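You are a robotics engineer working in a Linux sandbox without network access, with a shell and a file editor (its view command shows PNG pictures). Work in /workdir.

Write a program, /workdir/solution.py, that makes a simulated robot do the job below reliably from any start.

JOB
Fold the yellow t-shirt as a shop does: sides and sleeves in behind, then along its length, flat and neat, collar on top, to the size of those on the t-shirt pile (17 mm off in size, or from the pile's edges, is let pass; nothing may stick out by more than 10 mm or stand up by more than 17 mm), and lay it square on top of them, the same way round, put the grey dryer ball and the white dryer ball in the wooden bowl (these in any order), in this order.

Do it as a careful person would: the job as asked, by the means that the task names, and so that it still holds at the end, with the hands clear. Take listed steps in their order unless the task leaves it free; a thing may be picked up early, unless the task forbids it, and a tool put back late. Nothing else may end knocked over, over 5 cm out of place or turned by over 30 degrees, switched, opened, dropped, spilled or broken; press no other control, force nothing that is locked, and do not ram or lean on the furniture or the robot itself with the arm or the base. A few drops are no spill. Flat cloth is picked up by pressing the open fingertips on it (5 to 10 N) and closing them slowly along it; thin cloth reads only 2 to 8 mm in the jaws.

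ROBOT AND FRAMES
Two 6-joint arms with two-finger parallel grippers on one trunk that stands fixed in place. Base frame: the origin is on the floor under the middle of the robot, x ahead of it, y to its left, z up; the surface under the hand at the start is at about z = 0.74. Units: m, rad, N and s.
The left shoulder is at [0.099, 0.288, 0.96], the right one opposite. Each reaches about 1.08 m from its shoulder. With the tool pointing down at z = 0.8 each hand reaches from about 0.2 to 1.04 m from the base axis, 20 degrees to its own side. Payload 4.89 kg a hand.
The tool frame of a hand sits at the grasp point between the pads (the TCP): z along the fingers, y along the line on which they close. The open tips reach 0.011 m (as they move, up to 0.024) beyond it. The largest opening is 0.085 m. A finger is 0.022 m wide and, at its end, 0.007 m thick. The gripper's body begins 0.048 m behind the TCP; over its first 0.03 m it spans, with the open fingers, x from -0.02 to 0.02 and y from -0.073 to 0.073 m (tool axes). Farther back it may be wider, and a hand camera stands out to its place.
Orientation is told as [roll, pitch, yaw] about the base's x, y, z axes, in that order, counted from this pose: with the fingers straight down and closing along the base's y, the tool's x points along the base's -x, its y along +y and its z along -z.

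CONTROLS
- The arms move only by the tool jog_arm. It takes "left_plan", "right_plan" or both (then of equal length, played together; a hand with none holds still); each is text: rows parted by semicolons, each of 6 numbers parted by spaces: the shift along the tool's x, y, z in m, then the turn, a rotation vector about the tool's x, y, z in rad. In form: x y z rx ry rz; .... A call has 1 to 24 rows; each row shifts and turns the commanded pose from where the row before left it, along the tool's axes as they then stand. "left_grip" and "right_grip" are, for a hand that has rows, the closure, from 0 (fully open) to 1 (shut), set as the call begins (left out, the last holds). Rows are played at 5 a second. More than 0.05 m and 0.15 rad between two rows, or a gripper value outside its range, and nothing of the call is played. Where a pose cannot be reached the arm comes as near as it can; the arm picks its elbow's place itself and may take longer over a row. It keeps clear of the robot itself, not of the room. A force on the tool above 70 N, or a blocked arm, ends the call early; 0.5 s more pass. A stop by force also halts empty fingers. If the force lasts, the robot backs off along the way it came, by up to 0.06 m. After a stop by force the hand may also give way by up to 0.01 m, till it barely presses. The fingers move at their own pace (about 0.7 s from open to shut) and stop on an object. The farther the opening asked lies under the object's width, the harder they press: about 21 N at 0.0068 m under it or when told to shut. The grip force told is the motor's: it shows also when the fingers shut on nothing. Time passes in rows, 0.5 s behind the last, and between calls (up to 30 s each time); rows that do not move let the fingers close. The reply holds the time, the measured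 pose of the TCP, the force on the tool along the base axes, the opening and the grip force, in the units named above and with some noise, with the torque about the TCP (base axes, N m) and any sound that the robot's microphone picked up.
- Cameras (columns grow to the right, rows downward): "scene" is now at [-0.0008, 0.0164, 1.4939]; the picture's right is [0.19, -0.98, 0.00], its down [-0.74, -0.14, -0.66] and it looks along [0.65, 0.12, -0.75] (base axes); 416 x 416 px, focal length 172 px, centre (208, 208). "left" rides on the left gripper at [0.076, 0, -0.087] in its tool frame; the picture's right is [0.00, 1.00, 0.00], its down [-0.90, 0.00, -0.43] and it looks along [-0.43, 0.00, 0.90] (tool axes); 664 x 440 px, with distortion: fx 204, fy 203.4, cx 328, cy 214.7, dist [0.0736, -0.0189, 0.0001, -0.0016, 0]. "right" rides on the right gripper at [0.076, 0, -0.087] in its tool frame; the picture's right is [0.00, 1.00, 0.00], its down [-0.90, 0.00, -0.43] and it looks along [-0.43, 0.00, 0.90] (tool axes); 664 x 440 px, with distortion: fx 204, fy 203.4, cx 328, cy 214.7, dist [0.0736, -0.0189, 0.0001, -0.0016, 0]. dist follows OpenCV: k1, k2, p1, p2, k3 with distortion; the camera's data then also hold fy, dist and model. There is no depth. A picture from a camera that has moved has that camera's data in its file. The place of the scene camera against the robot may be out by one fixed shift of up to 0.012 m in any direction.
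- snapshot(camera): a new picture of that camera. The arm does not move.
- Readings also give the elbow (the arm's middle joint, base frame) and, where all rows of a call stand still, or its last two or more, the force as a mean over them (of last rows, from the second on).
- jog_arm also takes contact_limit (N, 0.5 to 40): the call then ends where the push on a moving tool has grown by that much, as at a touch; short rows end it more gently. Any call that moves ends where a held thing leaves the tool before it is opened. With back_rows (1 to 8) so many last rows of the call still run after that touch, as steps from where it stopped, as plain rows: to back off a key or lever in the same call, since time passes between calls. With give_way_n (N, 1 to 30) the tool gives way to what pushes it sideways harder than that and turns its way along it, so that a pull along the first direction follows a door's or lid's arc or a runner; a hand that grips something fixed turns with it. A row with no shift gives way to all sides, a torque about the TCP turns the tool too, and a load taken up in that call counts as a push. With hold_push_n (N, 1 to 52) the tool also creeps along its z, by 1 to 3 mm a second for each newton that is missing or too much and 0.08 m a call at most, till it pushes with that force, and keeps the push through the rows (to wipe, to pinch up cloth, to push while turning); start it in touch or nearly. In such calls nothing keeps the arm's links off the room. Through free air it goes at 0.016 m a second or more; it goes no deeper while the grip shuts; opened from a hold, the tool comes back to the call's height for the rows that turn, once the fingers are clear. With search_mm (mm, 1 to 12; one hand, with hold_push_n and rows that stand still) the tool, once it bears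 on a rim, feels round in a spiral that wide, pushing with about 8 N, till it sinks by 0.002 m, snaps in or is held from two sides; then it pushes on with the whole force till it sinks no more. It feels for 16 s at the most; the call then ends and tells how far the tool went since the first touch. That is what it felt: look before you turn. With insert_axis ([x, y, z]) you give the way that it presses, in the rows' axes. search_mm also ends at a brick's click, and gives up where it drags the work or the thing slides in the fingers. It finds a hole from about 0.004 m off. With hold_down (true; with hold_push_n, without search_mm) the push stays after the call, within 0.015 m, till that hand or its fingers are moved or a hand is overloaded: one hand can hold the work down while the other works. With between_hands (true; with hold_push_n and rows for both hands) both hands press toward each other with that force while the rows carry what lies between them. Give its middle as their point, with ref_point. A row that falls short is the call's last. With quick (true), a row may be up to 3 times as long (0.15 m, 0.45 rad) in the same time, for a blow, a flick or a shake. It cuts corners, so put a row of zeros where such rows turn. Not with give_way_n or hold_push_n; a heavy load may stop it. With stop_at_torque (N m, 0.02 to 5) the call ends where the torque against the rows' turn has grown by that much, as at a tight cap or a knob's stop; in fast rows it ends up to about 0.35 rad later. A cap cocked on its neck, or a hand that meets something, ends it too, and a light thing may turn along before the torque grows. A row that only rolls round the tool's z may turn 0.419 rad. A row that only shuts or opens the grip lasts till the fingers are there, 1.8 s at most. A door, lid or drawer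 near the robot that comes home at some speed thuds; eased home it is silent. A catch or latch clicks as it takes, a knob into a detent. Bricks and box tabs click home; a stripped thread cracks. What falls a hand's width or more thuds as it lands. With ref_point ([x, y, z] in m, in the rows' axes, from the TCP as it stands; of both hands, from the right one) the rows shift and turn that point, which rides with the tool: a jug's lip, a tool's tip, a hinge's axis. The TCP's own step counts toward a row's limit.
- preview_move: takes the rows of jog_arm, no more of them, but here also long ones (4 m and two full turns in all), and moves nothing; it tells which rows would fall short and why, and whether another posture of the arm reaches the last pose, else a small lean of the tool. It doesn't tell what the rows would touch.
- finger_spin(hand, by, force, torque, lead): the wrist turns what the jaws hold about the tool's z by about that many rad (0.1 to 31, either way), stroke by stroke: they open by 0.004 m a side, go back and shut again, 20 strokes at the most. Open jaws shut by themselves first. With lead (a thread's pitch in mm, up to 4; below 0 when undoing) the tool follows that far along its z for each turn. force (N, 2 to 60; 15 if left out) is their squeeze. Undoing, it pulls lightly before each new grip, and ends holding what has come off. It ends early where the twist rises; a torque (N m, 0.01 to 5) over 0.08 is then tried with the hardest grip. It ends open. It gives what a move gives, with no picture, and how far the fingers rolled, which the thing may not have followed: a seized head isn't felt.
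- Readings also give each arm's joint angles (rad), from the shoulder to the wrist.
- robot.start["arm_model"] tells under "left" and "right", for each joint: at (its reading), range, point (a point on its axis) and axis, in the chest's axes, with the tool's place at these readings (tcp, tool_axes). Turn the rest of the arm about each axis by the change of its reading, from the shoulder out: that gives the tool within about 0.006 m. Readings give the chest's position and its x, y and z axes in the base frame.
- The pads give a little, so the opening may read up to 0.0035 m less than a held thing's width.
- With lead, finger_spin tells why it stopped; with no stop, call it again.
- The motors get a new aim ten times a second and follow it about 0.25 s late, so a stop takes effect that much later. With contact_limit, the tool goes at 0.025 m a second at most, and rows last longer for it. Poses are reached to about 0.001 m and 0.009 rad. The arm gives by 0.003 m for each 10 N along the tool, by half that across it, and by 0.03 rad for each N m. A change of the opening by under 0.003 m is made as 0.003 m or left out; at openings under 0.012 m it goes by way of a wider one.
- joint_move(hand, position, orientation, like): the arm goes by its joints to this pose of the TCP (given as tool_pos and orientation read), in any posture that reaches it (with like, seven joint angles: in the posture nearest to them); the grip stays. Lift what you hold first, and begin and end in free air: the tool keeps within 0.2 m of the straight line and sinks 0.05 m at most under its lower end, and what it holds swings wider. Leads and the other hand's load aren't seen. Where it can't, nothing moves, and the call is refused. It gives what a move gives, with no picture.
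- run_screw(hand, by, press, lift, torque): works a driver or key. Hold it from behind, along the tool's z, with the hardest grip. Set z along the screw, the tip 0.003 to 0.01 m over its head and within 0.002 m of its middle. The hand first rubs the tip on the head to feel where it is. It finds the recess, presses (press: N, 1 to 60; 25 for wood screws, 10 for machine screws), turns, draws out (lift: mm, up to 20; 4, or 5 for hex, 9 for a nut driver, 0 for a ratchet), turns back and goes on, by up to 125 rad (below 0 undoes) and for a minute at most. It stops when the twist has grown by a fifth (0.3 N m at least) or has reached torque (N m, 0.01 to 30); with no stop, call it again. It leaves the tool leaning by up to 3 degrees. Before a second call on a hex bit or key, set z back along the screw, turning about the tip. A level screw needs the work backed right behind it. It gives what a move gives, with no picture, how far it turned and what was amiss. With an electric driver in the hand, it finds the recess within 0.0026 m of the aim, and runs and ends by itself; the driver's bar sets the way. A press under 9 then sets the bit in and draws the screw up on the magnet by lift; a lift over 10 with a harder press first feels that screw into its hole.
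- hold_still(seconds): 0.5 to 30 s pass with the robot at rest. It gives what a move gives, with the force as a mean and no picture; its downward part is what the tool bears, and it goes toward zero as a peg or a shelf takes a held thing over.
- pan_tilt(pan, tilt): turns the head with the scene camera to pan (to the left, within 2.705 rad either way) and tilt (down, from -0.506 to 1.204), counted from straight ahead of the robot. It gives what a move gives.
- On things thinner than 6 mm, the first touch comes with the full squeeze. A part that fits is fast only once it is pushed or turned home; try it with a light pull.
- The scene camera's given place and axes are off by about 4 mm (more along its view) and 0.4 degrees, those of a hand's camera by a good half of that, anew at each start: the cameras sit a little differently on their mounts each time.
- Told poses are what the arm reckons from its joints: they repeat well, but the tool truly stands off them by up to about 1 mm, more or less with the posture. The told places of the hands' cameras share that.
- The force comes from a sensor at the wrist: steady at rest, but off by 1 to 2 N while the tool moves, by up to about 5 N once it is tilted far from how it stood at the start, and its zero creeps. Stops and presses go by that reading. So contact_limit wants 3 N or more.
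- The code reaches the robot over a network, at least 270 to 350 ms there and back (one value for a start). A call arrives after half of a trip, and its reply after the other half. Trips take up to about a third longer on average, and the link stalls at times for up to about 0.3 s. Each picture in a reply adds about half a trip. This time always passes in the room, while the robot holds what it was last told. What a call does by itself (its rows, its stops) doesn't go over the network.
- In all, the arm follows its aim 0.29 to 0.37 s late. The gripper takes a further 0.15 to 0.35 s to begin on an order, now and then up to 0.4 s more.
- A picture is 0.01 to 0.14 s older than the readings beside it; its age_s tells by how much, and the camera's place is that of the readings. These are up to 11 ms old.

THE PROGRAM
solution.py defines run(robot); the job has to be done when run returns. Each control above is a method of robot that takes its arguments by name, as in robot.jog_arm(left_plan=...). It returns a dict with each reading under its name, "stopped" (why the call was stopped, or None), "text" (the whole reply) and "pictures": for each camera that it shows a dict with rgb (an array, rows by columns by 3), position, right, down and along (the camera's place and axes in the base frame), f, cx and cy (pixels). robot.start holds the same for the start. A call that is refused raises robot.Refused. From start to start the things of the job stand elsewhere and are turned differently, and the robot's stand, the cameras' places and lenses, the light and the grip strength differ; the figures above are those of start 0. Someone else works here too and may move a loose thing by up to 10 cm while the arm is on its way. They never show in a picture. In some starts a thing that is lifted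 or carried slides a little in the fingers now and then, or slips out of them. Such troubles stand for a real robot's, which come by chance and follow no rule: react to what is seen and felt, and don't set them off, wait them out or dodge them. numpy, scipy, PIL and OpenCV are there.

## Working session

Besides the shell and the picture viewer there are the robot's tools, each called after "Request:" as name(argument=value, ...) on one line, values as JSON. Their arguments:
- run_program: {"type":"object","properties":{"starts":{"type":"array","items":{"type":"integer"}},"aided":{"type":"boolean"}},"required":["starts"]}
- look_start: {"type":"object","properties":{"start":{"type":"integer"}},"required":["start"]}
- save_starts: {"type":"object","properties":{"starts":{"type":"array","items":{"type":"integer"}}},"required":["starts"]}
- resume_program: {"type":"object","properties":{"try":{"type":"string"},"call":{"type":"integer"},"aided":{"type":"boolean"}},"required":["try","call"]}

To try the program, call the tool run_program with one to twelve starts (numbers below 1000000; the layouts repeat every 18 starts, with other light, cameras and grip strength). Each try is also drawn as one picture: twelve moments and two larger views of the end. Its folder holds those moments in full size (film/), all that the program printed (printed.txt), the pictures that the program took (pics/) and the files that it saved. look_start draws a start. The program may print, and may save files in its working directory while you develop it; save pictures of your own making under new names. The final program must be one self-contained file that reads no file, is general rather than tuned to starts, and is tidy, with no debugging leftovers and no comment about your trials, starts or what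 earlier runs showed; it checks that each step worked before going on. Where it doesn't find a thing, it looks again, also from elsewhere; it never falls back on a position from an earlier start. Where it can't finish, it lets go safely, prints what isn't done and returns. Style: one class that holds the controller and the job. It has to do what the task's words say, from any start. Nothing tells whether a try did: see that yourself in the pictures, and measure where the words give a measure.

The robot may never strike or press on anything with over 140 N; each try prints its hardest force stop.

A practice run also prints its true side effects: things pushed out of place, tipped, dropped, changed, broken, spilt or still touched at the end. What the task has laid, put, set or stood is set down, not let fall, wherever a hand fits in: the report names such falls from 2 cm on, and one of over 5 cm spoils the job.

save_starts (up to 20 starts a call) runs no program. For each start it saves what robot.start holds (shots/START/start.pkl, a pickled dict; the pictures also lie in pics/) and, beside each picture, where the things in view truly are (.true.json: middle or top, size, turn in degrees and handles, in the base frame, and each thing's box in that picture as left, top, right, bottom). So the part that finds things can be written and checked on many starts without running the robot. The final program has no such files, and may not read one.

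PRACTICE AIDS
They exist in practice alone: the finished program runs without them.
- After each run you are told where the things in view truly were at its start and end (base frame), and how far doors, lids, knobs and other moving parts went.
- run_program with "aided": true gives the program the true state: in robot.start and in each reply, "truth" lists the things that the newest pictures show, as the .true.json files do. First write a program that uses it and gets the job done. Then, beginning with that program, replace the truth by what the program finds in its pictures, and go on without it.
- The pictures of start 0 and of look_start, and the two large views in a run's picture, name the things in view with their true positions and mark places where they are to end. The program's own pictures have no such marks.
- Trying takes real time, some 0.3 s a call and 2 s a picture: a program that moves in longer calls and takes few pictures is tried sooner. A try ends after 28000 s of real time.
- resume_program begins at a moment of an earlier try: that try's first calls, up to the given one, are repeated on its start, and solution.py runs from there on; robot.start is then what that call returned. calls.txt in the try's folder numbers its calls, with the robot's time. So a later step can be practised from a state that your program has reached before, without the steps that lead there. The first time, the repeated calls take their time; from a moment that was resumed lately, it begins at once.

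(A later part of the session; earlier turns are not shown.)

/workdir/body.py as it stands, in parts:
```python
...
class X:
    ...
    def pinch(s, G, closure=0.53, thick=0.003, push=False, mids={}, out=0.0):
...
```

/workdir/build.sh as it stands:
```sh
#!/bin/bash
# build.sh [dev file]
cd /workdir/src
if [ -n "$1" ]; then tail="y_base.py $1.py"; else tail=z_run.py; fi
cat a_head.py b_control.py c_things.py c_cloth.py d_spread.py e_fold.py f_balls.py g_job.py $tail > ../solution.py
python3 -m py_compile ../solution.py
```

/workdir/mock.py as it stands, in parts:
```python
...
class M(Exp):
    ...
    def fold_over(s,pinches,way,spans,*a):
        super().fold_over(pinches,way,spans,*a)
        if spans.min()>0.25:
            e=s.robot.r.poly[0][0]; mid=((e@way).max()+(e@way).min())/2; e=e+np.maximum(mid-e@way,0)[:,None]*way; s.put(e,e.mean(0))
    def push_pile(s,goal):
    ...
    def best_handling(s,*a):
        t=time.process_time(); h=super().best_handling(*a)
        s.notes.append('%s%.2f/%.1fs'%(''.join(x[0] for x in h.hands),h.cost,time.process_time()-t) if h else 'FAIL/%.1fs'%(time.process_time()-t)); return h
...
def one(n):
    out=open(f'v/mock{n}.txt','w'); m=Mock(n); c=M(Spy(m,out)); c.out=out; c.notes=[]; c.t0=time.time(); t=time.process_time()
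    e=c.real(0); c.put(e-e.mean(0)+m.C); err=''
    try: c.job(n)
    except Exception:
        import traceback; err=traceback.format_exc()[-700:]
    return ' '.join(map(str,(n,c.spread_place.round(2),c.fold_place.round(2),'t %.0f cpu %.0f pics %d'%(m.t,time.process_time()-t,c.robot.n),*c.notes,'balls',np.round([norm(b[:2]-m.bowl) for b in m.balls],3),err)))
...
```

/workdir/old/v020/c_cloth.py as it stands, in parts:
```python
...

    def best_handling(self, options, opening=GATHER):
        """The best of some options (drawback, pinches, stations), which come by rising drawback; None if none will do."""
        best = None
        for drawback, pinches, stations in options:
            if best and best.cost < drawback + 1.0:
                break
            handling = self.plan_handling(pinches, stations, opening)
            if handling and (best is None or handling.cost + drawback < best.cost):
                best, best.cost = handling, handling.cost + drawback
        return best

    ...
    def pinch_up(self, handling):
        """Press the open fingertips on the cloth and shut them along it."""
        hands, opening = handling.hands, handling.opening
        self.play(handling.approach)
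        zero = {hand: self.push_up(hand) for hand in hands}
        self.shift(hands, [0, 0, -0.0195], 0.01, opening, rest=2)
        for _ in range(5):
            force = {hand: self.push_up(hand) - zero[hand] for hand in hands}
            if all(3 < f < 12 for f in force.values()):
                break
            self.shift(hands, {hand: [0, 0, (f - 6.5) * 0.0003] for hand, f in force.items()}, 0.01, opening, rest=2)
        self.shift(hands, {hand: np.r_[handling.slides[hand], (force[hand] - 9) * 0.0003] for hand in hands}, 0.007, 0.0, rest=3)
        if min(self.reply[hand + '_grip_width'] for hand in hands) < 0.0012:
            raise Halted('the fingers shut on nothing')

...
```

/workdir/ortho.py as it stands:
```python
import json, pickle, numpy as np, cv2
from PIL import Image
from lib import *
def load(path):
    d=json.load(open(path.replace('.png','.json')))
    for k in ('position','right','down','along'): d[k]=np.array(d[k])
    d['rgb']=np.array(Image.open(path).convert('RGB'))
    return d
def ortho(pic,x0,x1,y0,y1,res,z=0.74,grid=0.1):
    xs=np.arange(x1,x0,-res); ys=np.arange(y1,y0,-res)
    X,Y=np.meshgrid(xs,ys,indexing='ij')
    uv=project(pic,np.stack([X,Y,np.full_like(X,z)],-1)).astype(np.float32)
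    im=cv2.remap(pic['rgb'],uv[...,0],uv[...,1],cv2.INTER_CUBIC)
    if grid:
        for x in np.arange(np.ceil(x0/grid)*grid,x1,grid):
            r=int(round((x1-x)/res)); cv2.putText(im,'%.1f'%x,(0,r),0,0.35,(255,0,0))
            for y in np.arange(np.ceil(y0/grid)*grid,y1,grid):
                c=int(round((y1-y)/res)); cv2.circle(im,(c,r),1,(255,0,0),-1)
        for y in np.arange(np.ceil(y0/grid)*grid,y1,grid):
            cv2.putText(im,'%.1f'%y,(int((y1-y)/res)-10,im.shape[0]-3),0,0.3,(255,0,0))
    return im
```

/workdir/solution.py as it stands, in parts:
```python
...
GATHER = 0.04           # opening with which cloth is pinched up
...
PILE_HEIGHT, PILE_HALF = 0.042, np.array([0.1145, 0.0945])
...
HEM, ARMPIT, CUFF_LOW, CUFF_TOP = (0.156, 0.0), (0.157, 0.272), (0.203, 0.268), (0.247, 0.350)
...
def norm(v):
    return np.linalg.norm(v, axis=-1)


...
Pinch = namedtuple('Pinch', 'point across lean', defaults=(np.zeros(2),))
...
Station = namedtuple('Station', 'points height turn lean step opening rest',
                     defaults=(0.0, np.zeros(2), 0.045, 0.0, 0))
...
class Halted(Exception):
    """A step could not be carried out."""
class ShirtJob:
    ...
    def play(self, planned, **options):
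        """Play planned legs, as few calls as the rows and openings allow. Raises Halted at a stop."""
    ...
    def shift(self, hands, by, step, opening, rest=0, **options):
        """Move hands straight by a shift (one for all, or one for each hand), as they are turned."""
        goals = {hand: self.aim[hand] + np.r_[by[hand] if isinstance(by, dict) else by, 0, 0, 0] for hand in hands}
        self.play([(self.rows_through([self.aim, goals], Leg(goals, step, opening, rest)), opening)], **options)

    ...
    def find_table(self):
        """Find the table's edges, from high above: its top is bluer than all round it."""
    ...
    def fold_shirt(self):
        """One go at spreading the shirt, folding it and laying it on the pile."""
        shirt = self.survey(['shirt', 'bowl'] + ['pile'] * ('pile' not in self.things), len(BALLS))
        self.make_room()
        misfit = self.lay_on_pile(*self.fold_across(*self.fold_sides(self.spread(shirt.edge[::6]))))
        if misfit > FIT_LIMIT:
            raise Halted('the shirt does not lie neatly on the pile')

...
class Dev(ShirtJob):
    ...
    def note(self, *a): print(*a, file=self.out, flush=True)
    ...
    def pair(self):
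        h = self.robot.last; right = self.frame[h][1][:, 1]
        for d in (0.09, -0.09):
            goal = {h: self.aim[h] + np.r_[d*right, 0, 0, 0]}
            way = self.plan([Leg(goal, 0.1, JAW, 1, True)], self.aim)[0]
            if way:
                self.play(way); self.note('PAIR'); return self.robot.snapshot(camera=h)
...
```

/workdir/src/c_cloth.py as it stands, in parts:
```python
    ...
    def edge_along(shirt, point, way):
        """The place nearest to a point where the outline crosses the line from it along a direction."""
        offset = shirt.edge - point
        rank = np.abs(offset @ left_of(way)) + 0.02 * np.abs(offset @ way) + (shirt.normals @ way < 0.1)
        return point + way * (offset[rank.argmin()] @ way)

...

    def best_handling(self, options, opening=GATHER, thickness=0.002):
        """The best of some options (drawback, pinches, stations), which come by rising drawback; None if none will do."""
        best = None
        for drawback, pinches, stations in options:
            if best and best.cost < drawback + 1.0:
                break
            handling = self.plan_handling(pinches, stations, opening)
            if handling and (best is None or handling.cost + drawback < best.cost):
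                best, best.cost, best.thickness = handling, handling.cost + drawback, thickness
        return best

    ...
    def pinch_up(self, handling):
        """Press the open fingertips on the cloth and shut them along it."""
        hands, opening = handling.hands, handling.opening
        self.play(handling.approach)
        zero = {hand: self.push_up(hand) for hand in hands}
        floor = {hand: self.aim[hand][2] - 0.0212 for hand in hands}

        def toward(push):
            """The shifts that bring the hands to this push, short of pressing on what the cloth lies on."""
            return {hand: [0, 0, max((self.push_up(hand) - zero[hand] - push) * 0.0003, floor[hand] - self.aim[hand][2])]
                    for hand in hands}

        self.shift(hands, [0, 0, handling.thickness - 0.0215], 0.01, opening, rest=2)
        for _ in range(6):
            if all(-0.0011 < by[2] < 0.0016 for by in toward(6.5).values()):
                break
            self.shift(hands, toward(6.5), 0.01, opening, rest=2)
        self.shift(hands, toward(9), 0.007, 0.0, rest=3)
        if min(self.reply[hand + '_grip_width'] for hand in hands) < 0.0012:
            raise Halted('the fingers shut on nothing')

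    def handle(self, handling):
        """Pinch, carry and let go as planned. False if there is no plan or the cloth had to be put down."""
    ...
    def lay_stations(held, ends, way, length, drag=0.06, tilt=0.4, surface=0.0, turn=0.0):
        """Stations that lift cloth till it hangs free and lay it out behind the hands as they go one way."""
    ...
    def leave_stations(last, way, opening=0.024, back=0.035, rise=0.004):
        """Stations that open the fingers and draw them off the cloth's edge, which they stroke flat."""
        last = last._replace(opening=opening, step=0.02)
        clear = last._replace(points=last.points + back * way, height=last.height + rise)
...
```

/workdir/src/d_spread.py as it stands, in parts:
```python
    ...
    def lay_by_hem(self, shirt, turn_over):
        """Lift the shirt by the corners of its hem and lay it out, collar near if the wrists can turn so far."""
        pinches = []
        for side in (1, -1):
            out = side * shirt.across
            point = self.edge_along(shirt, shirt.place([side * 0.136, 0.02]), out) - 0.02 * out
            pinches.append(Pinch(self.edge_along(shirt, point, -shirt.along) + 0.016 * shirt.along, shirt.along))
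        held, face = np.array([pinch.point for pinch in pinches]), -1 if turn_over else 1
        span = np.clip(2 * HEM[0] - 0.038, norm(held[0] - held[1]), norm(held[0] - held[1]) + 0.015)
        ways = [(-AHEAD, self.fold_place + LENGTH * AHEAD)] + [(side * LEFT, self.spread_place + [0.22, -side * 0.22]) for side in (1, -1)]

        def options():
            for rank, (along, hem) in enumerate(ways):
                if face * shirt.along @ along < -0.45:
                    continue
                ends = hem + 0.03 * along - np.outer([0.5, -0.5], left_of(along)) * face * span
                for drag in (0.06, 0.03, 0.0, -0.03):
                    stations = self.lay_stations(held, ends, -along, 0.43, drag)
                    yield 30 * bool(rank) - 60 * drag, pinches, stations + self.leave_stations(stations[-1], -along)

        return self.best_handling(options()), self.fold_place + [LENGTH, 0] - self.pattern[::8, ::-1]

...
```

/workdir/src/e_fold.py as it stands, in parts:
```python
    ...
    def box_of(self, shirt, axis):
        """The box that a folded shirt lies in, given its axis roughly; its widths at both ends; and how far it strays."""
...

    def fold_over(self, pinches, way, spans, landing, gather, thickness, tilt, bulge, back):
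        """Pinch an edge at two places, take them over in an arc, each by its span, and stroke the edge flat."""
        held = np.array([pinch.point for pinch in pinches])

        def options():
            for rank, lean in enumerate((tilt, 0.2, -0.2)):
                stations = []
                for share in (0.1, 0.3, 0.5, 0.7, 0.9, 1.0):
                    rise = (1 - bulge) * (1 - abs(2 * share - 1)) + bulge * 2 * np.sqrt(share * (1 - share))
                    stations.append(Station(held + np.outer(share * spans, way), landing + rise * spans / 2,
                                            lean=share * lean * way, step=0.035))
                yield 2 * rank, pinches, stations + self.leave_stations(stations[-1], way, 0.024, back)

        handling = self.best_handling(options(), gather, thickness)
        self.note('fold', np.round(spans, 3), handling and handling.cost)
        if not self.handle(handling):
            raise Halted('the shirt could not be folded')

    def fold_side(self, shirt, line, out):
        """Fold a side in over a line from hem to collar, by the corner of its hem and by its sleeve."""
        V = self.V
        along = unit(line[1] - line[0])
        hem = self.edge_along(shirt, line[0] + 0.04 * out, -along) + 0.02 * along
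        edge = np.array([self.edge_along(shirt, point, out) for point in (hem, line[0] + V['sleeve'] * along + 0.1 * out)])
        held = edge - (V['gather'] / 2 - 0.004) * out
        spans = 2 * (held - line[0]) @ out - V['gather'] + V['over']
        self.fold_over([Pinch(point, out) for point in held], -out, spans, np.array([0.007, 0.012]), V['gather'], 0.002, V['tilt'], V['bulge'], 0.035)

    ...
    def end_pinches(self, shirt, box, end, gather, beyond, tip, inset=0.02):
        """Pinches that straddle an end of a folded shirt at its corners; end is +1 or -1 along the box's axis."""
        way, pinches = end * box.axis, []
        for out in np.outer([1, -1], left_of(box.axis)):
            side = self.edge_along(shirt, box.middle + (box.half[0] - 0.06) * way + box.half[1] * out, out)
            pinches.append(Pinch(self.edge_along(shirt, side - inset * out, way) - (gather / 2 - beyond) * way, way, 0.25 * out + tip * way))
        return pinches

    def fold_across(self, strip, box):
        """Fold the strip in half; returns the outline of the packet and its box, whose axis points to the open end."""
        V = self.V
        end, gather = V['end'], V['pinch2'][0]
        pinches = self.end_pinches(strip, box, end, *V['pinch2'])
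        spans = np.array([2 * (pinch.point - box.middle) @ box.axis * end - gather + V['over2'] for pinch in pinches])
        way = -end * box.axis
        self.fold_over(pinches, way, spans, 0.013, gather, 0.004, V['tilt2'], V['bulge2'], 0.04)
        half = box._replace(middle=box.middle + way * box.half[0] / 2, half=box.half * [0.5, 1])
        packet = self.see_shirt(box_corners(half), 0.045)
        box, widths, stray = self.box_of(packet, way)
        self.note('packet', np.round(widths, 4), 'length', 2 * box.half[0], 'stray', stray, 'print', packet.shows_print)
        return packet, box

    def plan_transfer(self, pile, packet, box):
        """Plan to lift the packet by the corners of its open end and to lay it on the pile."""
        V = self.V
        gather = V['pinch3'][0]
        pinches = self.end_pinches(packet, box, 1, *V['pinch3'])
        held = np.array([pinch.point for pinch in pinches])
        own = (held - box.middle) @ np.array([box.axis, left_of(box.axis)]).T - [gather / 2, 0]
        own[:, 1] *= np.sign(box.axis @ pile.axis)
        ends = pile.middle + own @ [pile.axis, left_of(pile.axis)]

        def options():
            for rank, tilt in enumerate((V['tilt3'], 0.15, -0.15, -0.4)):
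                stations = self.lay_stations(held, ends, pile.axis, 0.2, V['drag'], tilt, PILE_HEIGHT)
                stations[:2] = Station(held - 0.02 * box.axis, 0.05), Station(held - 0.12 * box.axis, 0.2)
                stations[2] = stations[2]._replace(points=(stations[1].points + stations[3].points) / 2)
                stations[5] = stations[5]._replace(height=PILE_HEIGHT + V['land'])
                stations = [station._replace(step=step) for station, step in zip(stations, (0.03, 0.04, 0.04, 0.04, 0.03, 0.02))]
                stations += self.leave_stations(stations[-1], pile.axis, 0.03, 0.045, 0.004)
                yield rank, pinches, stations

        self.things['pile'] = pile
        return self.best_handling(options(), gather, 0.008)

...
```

View /workdir/v/a.png

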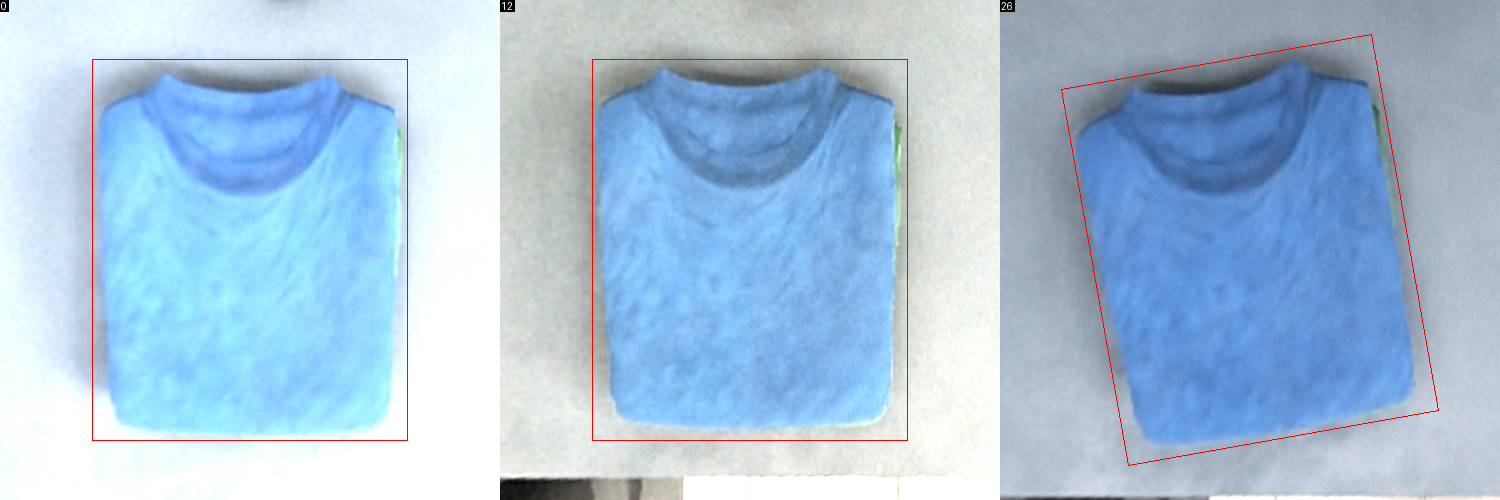

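```bash
cd /workdir; mkdir -p old/v021; cp src/*.py old/v021/; python3 - <<'E'
import re
def sub(f,a,b,n=1):
    t=open('src/'+f).read(); assert t.count(a)>=1,(f,a); open('src/'+f,'w').write(t.replace(a,b))
sub('c_cloth.py',"def best_handling(self, options, opening=GATHER, thickness=0.002):","def best_handling(self, options, opening=GATHER):")
sub('c_cloth.py',"best, best.cost, best.thickness = handling, handling.cost + drawback, thickness","best, best.cost = handling, handling.cost + drawback")
sub('c_cloth.py',"self.shift(hands, [0, 0, handling.thickness - 0.0215], 0.01, opening, rest=2)","self.shift(hands, [0, 0, -0.0195], 0.01, opening, rest=2)")
# hem lay
sub('d_spread.py','''        pinches = []
        for side in (1, -1):
            out = side * shirt.across
            point = self.edge_along(shirt, shirt.place([side * 0.136, 0.02]), out) - 0.02 * out
            pinches.append(Pinch(self.edge_along(shirt, point, -shirt.along) + 0.016 * shirt.along, shirt.along))
        held, face = np.array([pinch.point for pinch in pinches]), -1 if turn_over else 1
        span = np.clip(2 * HEM[0] - 0.038, norm(held[0] - held[1]), norm(held[0] - held[1]) + 0.015)
''','''        pinches = []
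        gather, beyond, inset, stretch, tilt = self.V['hem']
        for side in (1, -1):
            out = side * shirt.across
            point = self.edge_along(shirt, shirt.place([side * 0.136, 0.02]), out) - inset * out
            pinches.append(Pinch(self.edge_along(shirt, point, -shirt.along) + (gather / 2 - beyond) * shirt.along, shirt.along))
        held, face = np.array([pinch.point for pinch in pinches]), -1 if turn_over else 1
        span = np.clip(2 * (HEM[0] - inset) + stretch, norm(held[0] - held[1]), norm(held[0] - held[1]) + 0.015 + stretch)
''')
sub('d_spread.py','''stations = self.lay_stations(held, ends, -along, 0.43, drag)
                    yield 30 * bool(rank) - 60 * drag, pinches, stations + self.leave_stations(stations[-1], -along)

        return self.best_handling(options()),''','''stations = self.lay_stations(held, ends, -along, 0.43, drag, tilt)
                    yield 30 * bool(rank) - 60 * drag, pinches, stations + self.leave_stations(stations[-1], -along, 0.024, 0.045)

        return self.best_handling(options(), gather),''')
t=open('src/e_fold.py').read()
a=t.index("    def fold_over("); b=t.index("    def fold_side(")
t=t[:a]+'''    def fold_over(self, pinches, way, spans, landing, gather, tilt, arc, back, pull=0.0):
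        """Pinch an edge at two places, take them over in an arc, each by its span, and stroke the edge flat.

        With a pull, the cloth is first drawn that far the other way.
        """
        held = np.array([pinch.point for pinch in pinches]) - pull * way
        bulge, scale = arc

        def options():
            for rank, lean in enumerate((tilt, 0.2, -0.2)):
                stations = [Station(held + 0.8 * pull * way, 0.035, step=0.03), Station(held, 0.04, step=0.03)] * (pull > 0)
                for share in (0.1, 0.3, 0.5, 0.7, 0.9, 1.0):
                    rise = (1 - bulge) * (1 - abs(2 * share - 1)) + bulge * 2 * np.sqrt(share * (1 - share))
                    stations.append(Station(held + np.outer(share * spans, way), landing + scale * rise * spans / 2,
                                            lean=share * lean * way, step=0.035))
                yield 2 * rank, pinches, stations + self.leave_stations(stations[-1], way, 0.024, back)

        handling = self.best_handling(options(), gather)
        self.note('fold', np.round(spans, 3), handling and handling.cost)
        if not self.handle(handling):
            raise Halted('the shirt could not be folded')

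'''+t[b:]
open('src/e_fold.py','w').write(t)
sub('e_fold.py',"V['gather'], 0.002, V['tilt'], V['bulge'], 0.035)","V['gather'], V['tilt'], (0.4, 1.0), 0.045)")
sub('e_fold.py',"way, 0.25 * out + tip * way))","way, self.V['side_lean'] * out + tip * way))")
sub('e_fold.py','''        end, gather = V['end'], V['pinch2'][0]
        pinches = self.end_pinches(strip, box, end, *V['pinch2'])
        spans = np.array([2 * (pinch.point - box.middle) @ box.axis * end - gather + V['over2'] for pinch in pinches])
        way = -end * box.axis
        self.fold_over(pinches, way, spans, 0.013, gather, 0.004, V['tilt2'], V['bulge2'], 0.04)
        half = box._replace(middle=box.middle + way * box.half[0] / 2, half=box.half * [0.5, 1])
''','''        gather, way = V['pinch2'][0], -box.axis
        pinches = self.end_pinches(strip, box, 1, *V['pinch2'])
        spans = np.array([2 * (box.middle - pinch.point) @ way - gather + V['over2'] for pinch in pinches])
        pull = np.clip(box.middle[0] + box.half[0] - 0.82, 0.02, 0.18)
        self.fold_over(pinches, way, spans, 0.013, gather, V['tilt2'], V['arc2'], 0.06, pull)
        half = box._replace(middle=box.middle + way * (box.half[0] / 2 - pull - 0.03), half=box.half * [0.5, 1])
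''')
sub('e_fold.py',"- [gather / 2, 0]\n","- [gather / 2 - 0.012, 0]\n")
sub('e_fold.py',"self.leave_stations(stations[-1], pile.axis, 0.03, 0.045, 0.004)","self.leave_stations(stations[-1], pile.axis, V['open3'], 0.07, 0.004)")
sub('e_fold.py',"self.best_handling(options(), gather, 0.008)","self.best_handling(options(), gather)")
E
cat > src/y_exp.py <<'E'

class Exp(Dev):
    cap = 270
    def fold_side(self, *a): self.pair(); return super().fold_side(*a)
    def fold_across(self, *a): self.pair(); return super().fold_across(*a)
    def lay_on_pile(self, *a): self.pair(); return super().lay_on_pile(*a)
    def see_shirt(self, *a): self.last_shirt = super().see_shirt(*a); return self.last_shirt
    def misfit_on_pile(self):
        r = super().misfit_on_pile(); shirt = self.last_shirt; self.pair()
        if r > 0.04: return r
        pile = self.things['pile']; low = pile._replace(top=self.table + PILE_HEIGHT); self.things['pile'] = low
        box = self.box_of(shirt, pile.axis)[0]
        pinches = self.end_pinches(shirt, box, 1, 0.16, 0.0, 0.0, 0.03)
        pts = np.array([p.point for p in pinches]); H = PILE_HEIGHT + self.V['stroke']
        h = self.best_handling([(0, pinches, [Station(pts, H + 0.02, step=0.02), Station(pts + 0.02 * pile.axis, H, step=0.02), Station(pts + 0.11 * pile.axis, H, step=0.015), Station(pts + 0.11 * pile.axis, H + 0.1)])], 0.0)
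        self.note('stroke', h and h.cost)
        if h:
            way = h.approach[:-1]; self.play(way); self.play(h.carry)
            self.things['pile'] = pile
            super().misfit_on_pile(); shirt = self.last_shirt; self.pair()
        if self.reply['time_s'] < 235:
            box = self.box_of(shirt, pile.axis)[0]
            h = self.plan_transfer(low, shirt, box); self.note('relay', h and h.cost)
            if self.handle(h):
                self.things['pile'] = pile
                super().misfit_on_pile(); self.pair()
        return r
    def job(self, start):
        self.V = VARIANTS.get(start, VARIANTS[STARTS[start % 12]]); self.note(self.V)
        self.find_table()
        try: self.fold_shirt()
        except Halted as e: self.note('HALT', e)
STARTS = [0, 18, 8, 26, 12, 30, 15, 33, 16, 2, 11, 14]
HEMS = [(0.028, 0.004, 0.02, 0.002, 0.4), (0.028, 0.004, 0.015, 0.012, 0.4), (0.022, 0.003, 0.015, 0.012, 0.4), (0.028, 0.004, 0.015, 0.012, 0.0)]
SIDES = [(0.03, 0.35), (0.024, 0.35), (0.03, 0.0)]
ARCS = [(0.75, 1.0), (0.9, 0.55), (0.9, 0.35)]
TRANS = [(0.45, 0.03), (0.45, 0.05), (0.0, 0.04), (-0.3, 0.04)]
VARIANTS = {s: dict(width=0.177, over=0.0, hem=HEMS[i % 4], gather=SIDES[i % 3][0], tilt=SIDES[i % 3][1], sleeve=0.325,
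                    pinch2=(0.045, 0.003, 0.04), over2=0.003, tilt2=(0.35, 0.0)[i // 2 % 2], arc2=ARCS[(i + i // 3) % 3], side_lean=(0.25, 0.0)[(i + i // 4) % 2],
                    pinch3=(0.055, 0.004, 0.08), tilt3=TRANS[(i + i // 4) % 4][0], open3=TRANS[(i + i // 4) % 4][1], drag=0.025, land=0.012, stroke=(0.024, 0.016)[i // 6]) for i, s in enumerate(STARTS)}
E
python3 - <<'E'
t=open('/workdir/mock.py').read()
t=t.replace("""            e=s.robot.r.poly[0][0]; mid=""","""            e=s.robot.r.poly[0][0]-(a[-1]+0.03)*way; mid=""")
open('/workdir/mock.py','w').write(t)
E
./build.sh y_exp; export OMP_NUM_THREADS=1 OPENBLAS_NUM_THREADS=1; time python3 mock.py "[0, 18, 8, 26, 12, 30, 15, 33, 16, 2, 11, 14]"; python3 -c "
exec(open('solution.py').read())
for s,v in VARIANTS.items(): print(s,{k:v[k] for k in ('hem','gather','tilt','tilt2','arc2','side_lean','tilt3','open3','stroke')})"
```

```text
0 [0.33 0.01] [0.33 0.06] t 138 cpu 4 pics 16 l0.01/0.1s lr0.03/0.1s rl0.03/0.7s rl-3.54/0.3s lr0.15/0.1s lr0.02/0.2s balls [0.744 0.747] try: c.job(n)
         ~~~~~^^^
  File "<string>", line 1395, in job
  File "<string>", line 1282, in fold_shirt
  File "<string>", line 1369, in fold_across
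  File "<string>", line 1085, in fold_across
  File "/workdir/mock.py", line 71, in fold_over
    super().fold_over(pinches,way,spans,*a)
    ~~~~~~~~~~~~~~~~~^^^^^^^^^^^^^^^^^^^^^^
  File "<string>", line 1035, in fold_over
  File "/workdir/mock.py", line 80, in best_handling
    t=time.process_time(); h=super().best_handling(*a)
                             ~~~~~~~~~~~~~~~~~~~~~^^^^
  File "<string>", line 732, in best_handling
  File "<string>", line 1028, in options
TypeError: can't multiply sequence by non-int of type 'numpy.bool'

18 [0.33 0.01] [0.33 0.06] t 138 cpu 4 pics 16 l0.01/0.1s lr0.03/0.1s rl0.03/0.8s rl-3.54/0.3s lr0.15/0.1s lr0.02/0.2s balls [0.744 0.747] try: c.job(n)
         ~~~~~^^^
  File "<string>", line 1395, in job
  File "<string>", line 1282, in fold_shirt
  File "<string>", line 1369, in fold_across
  File "<string>", line 1085, in fold_across
  File "/workdir/mock.py", line 71, in fold_over
    super().fold_over(pinches,way,spans,*a)
    ~~~~~~~~~~~~~~~~~^^^^^^^^^^^^^^^^^^^^^^
  File "<string>", line 1035, in fold_over
  File "/workdir/mock.py", line 80, in best_handling
    t=time.process_time(); h=super().best_handling(*a)
                             ~~~~~~~~~~~~~~~~~~~~~^^^^
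  File "<string>", line 732, in best_handling
  File "<string>", line 1028, in options
TypeError: can't multiply sequence by non-int of type 'numpy.bool'

8 [0.37 0.  ] [0.33 0.07] t 137 cpu 4 pics 16 l0.01/0.1s lr0.02/0.2s rl0.02/0.6s rl-3.54/0.3s lr0.16/0.1s lr0.02/0.2s balls [0.704 0.728] try: c.job(n)
         ~~~~~^^^
  File "<string>", line 1395, in job
  File "<string>", line 1282, in fold_shirt
  File "<string>", line 1369, in fold_across
  File "<string>", line 1085, in fold_across
  File "/workdir/mock.py", line 71, in fold_over
    super().fold_over(pinches,way,spans,*a)
    ~~~~~~~~~~~~~~~~~^^^^^^^^^^^^^^^^^^^^^^
  File "<string>", line 1035, in fold_over
  File "/workdir/mock.py", line 80, in best_handling
    t=time.process_time(); h=super().best_handling(*a)
                             ~~~~~~~~~~~~~~~~~~~~~^^^^
  File "<string>", line 732, in best_handling
  File "<string>", line 1028, in options
TypeError: can't multiply sequence by non-int of type 'numpy.bool'

26 [0.37 0.  ] [0.33 0.07] t 137 cpu 4 pics 16 l0.01/0.1s lr0.02/0.2s rl0.02/0.6s rl-3.57/0.3s lr0.16/0.1s lr0.02/0.2s balls [0.704 0.728] try: c.job(n)
         ~~~~~^^^
  File "<string>", line 1395, in job
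  File "<string>", line 1282, in fold_shirt
  File "<string>", line 1369, in fold_across
  File "<string>", line 1085, in fold_across
  File "/workdir/mock.py", line 71, in fold_over
    super().fold_over(pinches,way,spans,*a)
    ~~~~~~~~~~~~~~~~~^^^^^^^^^^^^^^^^^^^^^^
  File "<string>", line 1035, in fold_over
  File "/workdir/mock.py", line 80, in best_handling
    t=time.process_time(); h=super().best_handling(*a)
                             ~~~~~~~~~~~~~~~~~~~~~^^^^
  File "<string>", line 732, in best_handling
  File "<string>", line 1028, in options
TypeError: can't multiply sequence by non-int of type 'numpy.bool'

12 [0.32 0.  ] [0.32 0.  ] t 138 cpu 4 pics 16 l0.01/0.1s lr0.03/0.2s rl0.02/0.8s rl-3.57/0.3s rl0.07/0.2s lr0.06/0.1s balls [0.787 0.813] try: c.job(n)
         ~~~~~^^^
  File "<string>", line 1395, in job
  File "<string>", line 1282, in fold_shirt
  File "<string>", line 1369, in fold_across
  File "<string>", line 1085, in fold_across
  File "/workdir/mock.py", line 71, in fold_over
    super().fold_over(pinches,way,spans,*a)
    ~~~~~~~~~~~~~~~~~^^^^^^^^^^^^^^^^^^^^^^
  File "<string>", line 1035, in fold_over
  File "/workdir/mock.py", line 80, in best_handling
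    t=time.process_time(); h=super().best_handling(*a)
                             ~~~~~~~~~~~~~~~~~~~~~^^^^
  File "<string>", line 732, in best_handling
  File "<string>", line 1028, in options
TypeError: can't multiply sequence by non-int of type 'numpy.bool'

30 [0.32 0.  ] [0.32 0.  ] t 137 cpu 4 pics 16 l0.01/0.1s lr0.03/0.2s rl0.02/0.9s rl-3.57/0.3s rl0.06/0.2s lr0.06/0.1s balls [0.787 0.813] try: c.job(n)
         ~~~~~^^^
  File "<string>", line 1395, in job
  File "<string>", line 1282, in fold_shirt
  File "<string>", line 1369, in fold_across
  File "<string>", line 1085, in fold_across
  File "/workdir/mock.py", line 71, in fold_over
    super().fold_over(pinches,way,spans,*a)
    ~~~~~~~~~~~~~~~~~^^^^^^^^^^^^^^^^^^^^^^
  File "<string>", line 1035, in fold_over
  File "/workdir/mock.py", line 80, in best_handling
    t=time.process_time(); h=super().best_handling(*a)
                             ~~~~~~~~~~~~~~~~~~~~~^^^^
  File "<string>", line 732, in best_handling
  File "<string>", line 1028, in options
TypeError: can't multiply sequence by non-int of type 'numpy.bool'

15 [0.33 0.  ] [0.32 0.06] t 137 cpu 4 pics 16 l0.01/0.1s lr0.03/0.2s rl0.02/0.8s rl-3.55/0.3s lr0.15/0.1s lr0.02/0.2s balls [0.722 0.764] try: c.job(n)
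         ~~~~~^^^
  File "<string>", line 1395, in job
  File "<string>", line 1282, in fold_shirt
  File "<string>", line 1369, in fold_across
  File "<string>", line 1085, in fold_across
  File "/workdir/mock.py", line 71, in fold_over
    super().fold_over(pinches,way,spans,*a)
    ~~~~~~~~~~~~~~~~~^^^^^^^^^^^^^^^^^^^^^^
  File "<string>", line 1035, in fold_over
  File "/workdir/mock.py", line 80, in best_handling
    t=time.process_time(); h=super().best_handling(*a)
                             ~~~~~~~~~~~~~~~~~~~~~^^^^
  File "<string>", line 732, in best_handling
  File "<string>", line 1028, in options
TypeError: can't multiply sequence by non-int of type 'numpy.bool'

33 [0.33 0.  ] [0.32 0.06] t 138 cpu 4 pics 16 l0.01/0.1s lr0.03/0.2s rl0.02/0.8s rl-3.57/0.3s lr0.15/0.1s lr0.02/0.2s balls [0.722 0.764] try: c.job(n)
         ~~~~~^^^
  File "<string>", line 1395, in job
  File "<string>", line 1282, in fold_shirt
  File "<string>", line 1369, in fold_across
  File "<string>", line 1085, in fold_across
  File "/workdir/mock.py", line 71, in fold_over
    super().fold_over(pinches,way,spans,*a)
    ~~~~~~~~~~~~~~~~~^^^^^^^^^^^^^^^^^^^^^^
  File "<string>", line 1035, in fold_over
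  File "/workdir/mock.py", line 80, in best_handling
    t=time.process_time(); h=super().best_handling(*a)
                             ~~~~~~~~~~~~~~~~~~~~~^^^^
  File "<string>", line 732, in best_handling
  File "<string>", line 1028, in options
TypeError: can't multiply sequence by non-int of type 'numpy.bool'

16 [0.39 0.  ] [0.38 0.06] t 138 cpu 3 pics 16 l0.02/0.1s lr0.03/0.1s rl0.03/0.3s rl-3.36/0.3s lr0.15/0.1s lr0.04/0.1s balls [0.712 0.671] try: c.job(n)
         ~~~~~^^^
  File "<string>", line 1395, in job
  File "<string>", line 1282, in fold_shirt
  File "<string>", line 1369, in fold_across
  File "<string>", line 1085, in fold_across
  File "/workdir/mock.py", line 71, in fold_over
    super().fold_over(pinches,way,spans,*a)
    ~~~~~~~~~~~~~~~~~^^^^^^^^^^^^^^^^^^^^^^
  File "<string>", line 1035, in fold_over
  File "/workdir/mock.py", line 80, in best_handling
    t=time.process_time(); h=super().best_handling(*a)
                             ~~~~~~~~~~~~~~~~~~~~~^^^^
  File "<string>", line 732, in best_handling
  File "<string>", line 1028, in options
TypeError: can't multiply sequence by non-int of type 'numpy.bool'

2 [0.47 0.  ] [0.47 0.  ] t 139 cpu 4 pics 16 l0.13/0.1s lr0.03/0.1s rl0.03/0.3s rl-1.61/0.3s lr0.68/0.1s rl0.57/0.2s balls [0.806 0.852] try: c.job(n)
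         ~~~~~^^^
  File "<string>", line 1395, in job
  File "<string>", line 1282, in fold_shirt
  File "<string>", line 1369, in fold_across
  File "<string>", line 1085, in fold_across
  File "/workdir/mock.py", line 71, in fold_over
    super().fold_over(pinches,way,spans,*a)
    ~~~~~~~~~~~~~~~~~^^^^^^^^^^^^^^^^^^^^^^
  File "<string>", line 1035, in fold_over
  File "/workdir/mock.py", line 80, in best_handling
    t=time.process_time(); h=super().best_handling(*a)
                             ~~~~~~~~~~~~~~~~~~~~~^^^^
  File "<string>", line 732, in best_handling
  File "<string>", line 1028, in options
TypeError: can't multiply sequence by non-int of type 'numpy.bool'

11 [0.43 0.  ] [0.43 0.  ] t 139 cpu 3 pics 16 l0.06/0.1s lr0.03/0.1s rl0.03/0.3s rl-2.58/0.3s lr0.29/0.1s rl0.38/0.2s balls [0.778 0.858] try: c.job(n)
         ~~~~~^^^
  File "<string>", line 1395, in job
  File "<string>", line 1282, in fold_shirt
  File "<string>", line 1369, in fold_across
  File "<string>", line 1085, in fold_across
  File "/workdir/mock.py", line 71, in fold_over
    super().fold_over(pinches,way,spans,*a)
    ~~~~~~~~~~~~~~~~~^^^^^^^^^^^^^^^^^^^^^^
  File "<string>", line 1035, in fold_over
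  File "/workdir/mock.py", line 80, in best_handling
    t=time.process_time(); h=super().best_handling(*a)
                             ~~~~~~~~~~~~~~~~~~~~~^^^^
  File "<string>", line 732, in best_handling
  File "<string>", line 1028, in options
TypeError: can't multiply sequence by non-int of type 'numpy.bool'

14 [0.47 0.  ] [0.47 0.  ] t 138 cpu 4 pics 16 l0.13/0.2s lr0.03/0.1s rl0.03/0.3s rl-3.50/0.3s lr0.27/0.1s rl0.45/0.2s balls [0.856 0.942] try: c.job(n)
         ~~~~~^^^
  File "<string>", line 1395, in job
  File "<string>", line 1282, in fold_shirt
  File "<string>", line 1369, in fold_across
  File "<string>", line 1085, in fold_across
  File "/workdir/mock.py", line 71, in fold_over
    super().fold_over(pinches,way,spans,*a)
    ~~~~~~~~~~~~~~~~~^^^^^^^^^^^^^^^^^^^^^^
  File "<string>", line 1035, in fold_over
  File "/workdir/mock.py", line 80, in best_handling
    t=time.process_time(); h=super().best_handling(*a)
                             ~~~~~~~~~~~~~~~~~~~~~^^^^
  File "<string>", line 732, in best_handling
  File "<string>", line 1028, in options
TypeError: can't multiply sequence by non-int of type 'numpy.bool'

0 {'hem': (0.028, 0.004, 0.02, 0.002, 0.4), 'gather': 0.03, 'tilt': 0.35, 'tilt2': 0.35, 'arc2': (0.75, 1.0), 'side_lean': 0.25, 'tilt3': 0.45, 'open3': 0.03, 'stroke': 0.024}
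18 {'hem': (0.028, 0.004, 0.015, 0.012, 0.4), 'gather': 0.024, 'tilt': 0.35, 'tilt2': 0.35, 'arc2': (0.9, 0.55), 'side_lean': 0.0, 'tilt3': 0.45, 'open3': 0.05, 'stroke': 0.024}
8 {'hem': (0.022, 0.003, 0.015, 0.012, 0.4), 'gather': 0.03, 'tilt': 0.0, 'tilt2': 0.0, 'arc2': (0.9, 0.35), 'side_lean': 0.25, 'tilt3': 0.0, 'open3': 0.04, 'stroke': 0.024}
26 {'hem': (0.028, 0.004, 0.015, 0.012, 0.0), 'gather': 0.03, 'tilt': 0.35, 'tilt2': 0.0, 'arc2': (0.9, 0.55), 'side_lean': 0.0, 'tilt3': -0.3, 'open3': 0.04, 'stroke': 0.024}
12 {'hem': (0.028, 0.004, 0.02, 0.002, 0.4), 'gather': 0.024, 'tilt': 0.35, 'tilt2': 0.35, 'arc2': (0.9, 0.35), 'side_lean': 0.0, 'tilt3': 0.45, 'open3': 0.05, 'stroke': 0.024}
30 {'hem': (0.028, 0.004, 0.015, 0.012, 0.4), 'gather': 0.03, 'tilt': 0.0, 'tilt2': 0.35, 'arc2': (0.75, 1.0), 'side_lean': 0.25, 'tilt3': 0.0, 'open3': 0.04, 'stroke': 0.024}
15 {'hem': (0.022, 0.003, 0.015, 0.012, 0.4), 'gather': 0.03, 'tilt': 0.35, 'tilt2': 0.0, 'arc2': (0.9, 0.35), 'side_lean': 0.0, 'tilt3': -0.3, 'open3': 0.04, 'stroke': 0.016}
33 {'hem': (0.028, 0.004, 0.015, 0.012, 0.0), 'gather': 0.024, 'tilt': 0.35, 'tilt2': 0.0, 'arc2': (0.75, 1.0), 'side_lean': 0.25, 'tilt3': 0.45, 'open3': 0.03, 'stroke': 0.016}
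16 {'hem': (0.028, 0.004, 0.02, 0.002, 0.4), 'gather': 0.03, 'tilt': 0.0, 'tilt2': 0.35, 'arc2': (0.9, 0.55), 'side_lean': 0.25, 'tilt3': 0.0, 'open3': 0.04, 'stroke': 0.016}
2 {'hem': (0.028, 0.004, 0.015, 0.012, 0.4), 'gather': 0.03, 'tilt': 0.35, 'tilt2': 0.35, 'arc2': (0.75, 1.0), 'side_lean': 0.0, 'tilt3': -0.3, 'open3': 0.04, 'stroke': 0.016}
11 {'hem': (0.022, 0.003, 0.015, 0.012, 0.4), 'gather': 0.024, 'tilt': 0.35, 'tilt2': 0.0, 'arc2': (0.9, 0.55), 'side_lean': 0.25, 'tilt3': 0.45, 'open3': 0.03, 'stroke': 0.016}
14 {'hem': (0.028, 0.004, 0.015, 0.012, 0.0), 'gather': 0.03, 'tilt': 0.0, 'tilt2': 0.0, 'arc2': (0.9, 0.35), 'side_lean': 0.0, 'tilt3': 0.45, 'open3': 0.05, 'stroke': 0.016}
real	0m24.033s
user	0m44.962s
sys	0m1.900s
```

```bash
cd /workdir; sed -i 's/step=0.03)\] \* (pull > 0)/step=0.03)] if pull else []/' src/e_fold.py; sed -i 's/err=traceback.format_exc()\[-700:\]/err=traceback.format_exc()[-200:].replace("\\n"," ")/' mock.py
./build.sh y_exp; export OMP_NUM_THREADS=1 OPENBLAS_NUM_THREADS=1; time python3 mock.py "[0, 18, 8, 26, 12, 30, 15, 33, 16, 2, 11, 14]" | sed 's/balls.*\]//' ; grep -h HALT v/mock{0,18,8,26,12,30,15,33,16,2,11,14}.txt
```

```text
0 [0.33 0.01] [0.33 0.06] t 213 cpu 5 pics 25 l0.01/0.1s lr0.03/0.1s rl0.03/0.8s rl-3.54/0.3s lr0.15/0.1s lr0.02/0.2s rl0.02/0.1s lr0.11/0.2s lr0.17/0.0s lr0.25/0.2s  
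18 [0.33 0.01] [0.33 0.06] t 214 cpu 6 pics 25 l0.01/0.1s lr0.03/0.1s rl0.03/0.8s rl-3.54/0.3s lr0.15/0.1s lr0.02/0.2s rl0.05/0.1s lr0.29/0.1s lr0.17/0.1s lr0.44/0.2s  
8 [0.37 0.  ] [0.33 0.07] t 211 cpu 5 pics 25 l0.01/0.1s lr0.02/0.3s rl0.02/0.6s rl-3.54/0.3s lr0.16/0.1s lr0.02/0.2s rl0.02/0.1s lr0.02/0.1s lr0.14/0.0s lr0.12/0.1s  
26 [0.37 0.  ] [0.33 0.07] t 213 cpu 5 pics 25 l0.01/0.1s lr0.02/0.3s rl0.02/0.6s rl-3.57/0.3s lr0.16/0.1s lr0.02/0.2s rl0.05/0.1s lr0.02/0.2s lr0.14/0.1s lr0.12/0.1s  
12 [0.32 0.  ] [0.32 0.  ] t 214 cpu 6 pics 25 l0.01/0.1s lr0.03/0.2s rl0.02/0.8s rl-3.57/0.3s rl0.07/0.2s lr0.06/0.1s rl0.05/0.1s lr0.50/0.2s lr0.26/0.1s lr0.58/0.2s  
30 [0.32 0.  ] [0.32 0.  ] t 213 cpu 5 pics 25 l0.01/0.1s lr0.03/0.2s rl0.02/0.8s rl-3.57/0.3s rl0.06/0.2s lr0.06/0.1s rl0.02/0.1s lr0.02/0.1s lr0.22/0.0s lr0.21/0.1s  
15 [0.33 0.  ] [0.32 0.06] t 213 cpu 6 pics 25 l0.01/0.1s lr0.03/0.2s rl0.02/0.8s rl-3.55/0.3s lr0.15/0.1s lr0.02/0.2s rl0.05/0.1s lr0.02/0.2s lr0.17/0.1s lr0.16/0.1s  
33 [0.33 0.  ] [0.32 0.06] t 213 cpu 5 pics 25 l0.01/0.1s lr0.03/0.2s rl0.02/0.8s rl-3.57/0.3s lr0.15/0.1s lr0.02/0.3s rl0.02/0.1s lr0.05/0.2s lr0.17/0.0s lr0.19/0.2s  
16 [0.39 0.  ] [0.38 0.06] t 213 cpu 5 pics 25 l0.02/0.1s lr0.03/0.1s rl0.03/0.3s rl-3.36/0.3s lr0.15/0.1s lr0.04/0.1s rl0.02/0.1s lr0.02/0.1s lr0.16/0.0s lr0.15/0.1s  
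2 [0.47 0.  ] [0.47 0.  ] t 216 cpu 5 pics 25 l0.13/0.1s lr0.03/0.1s rl0.03/0.3s rl-1.61/0.3s lr0.68/0.1s rl0.57/0.3s rl0.09/0.1s lr0.51/0.2s lr1.02/0.1s lr1.26/0.1s  
11 [0.43 0.  ] [0.43 0.  ] t 214 cpu 5 pics 25 l0.06/0.1s lr0.03/0.1s rl0.03/0.3s rl-2.58/0.3s lr0.29/0.1s rl0.38/0.2s rl0.02/0.1s lr0.85/0.2s lr0.38/0.1s lr1.05/0.2s  
14 [0.47 0.  ] [0.47 0.  ] t 191 cpu 5 pics 23 l0.13/0.2s lr0.03/0.1s rl0.03/0.3s rl-3.50/0.3s lr0.27/0.1s rl0.45/0.2s rl0.05/0.1s lr3.59/0.7s lr2.02/0.1s FAIL/0.0s  
real	0m33.074s
user	1m2.180s
sys	0m2.328s
```

```bash
cd /workdir; sed -i 's/self.play(way); self.play(h.carry)/self.play(way); h.carry[0] = ({k: v[-1:] for k, v in h.carry[0][0].items()}, 0.0); self.play(h.carry)/' src/y_exp.py; ./build.sh y_exp; export OMP_NUM_THREADS=1 OPENBLAS_NUM_THREADS=1; python3 mock.py "[0, 2]" | sed 's/balls.*\]//'
```

```text
0 [0.33 0.01] [0.33 0.06] t 213 cpu 5 pics 25 l0.01/0.1s lr0.03/0.1s rl0.03/0.8s rl-3.54/0.3s lr0.15/0.1s lr0.02/0.2s rl0.02/0.1s lr0.11/0.2s lr0.17/0.0s lr0.25/0.2s  
2 [0.47 0.  ] [0.47 0.  ] t 215 cpu 5 pics 25 l0.13/0.1s lr0.03/0.1s rl0.03/0.3s rl-1.61/0.3s lr0.68/0.1s rl0.57/0.3s rl0.09/0.1s lr0.51/0.2s lr1.02/0.1s lr1.26/0.1s  
```

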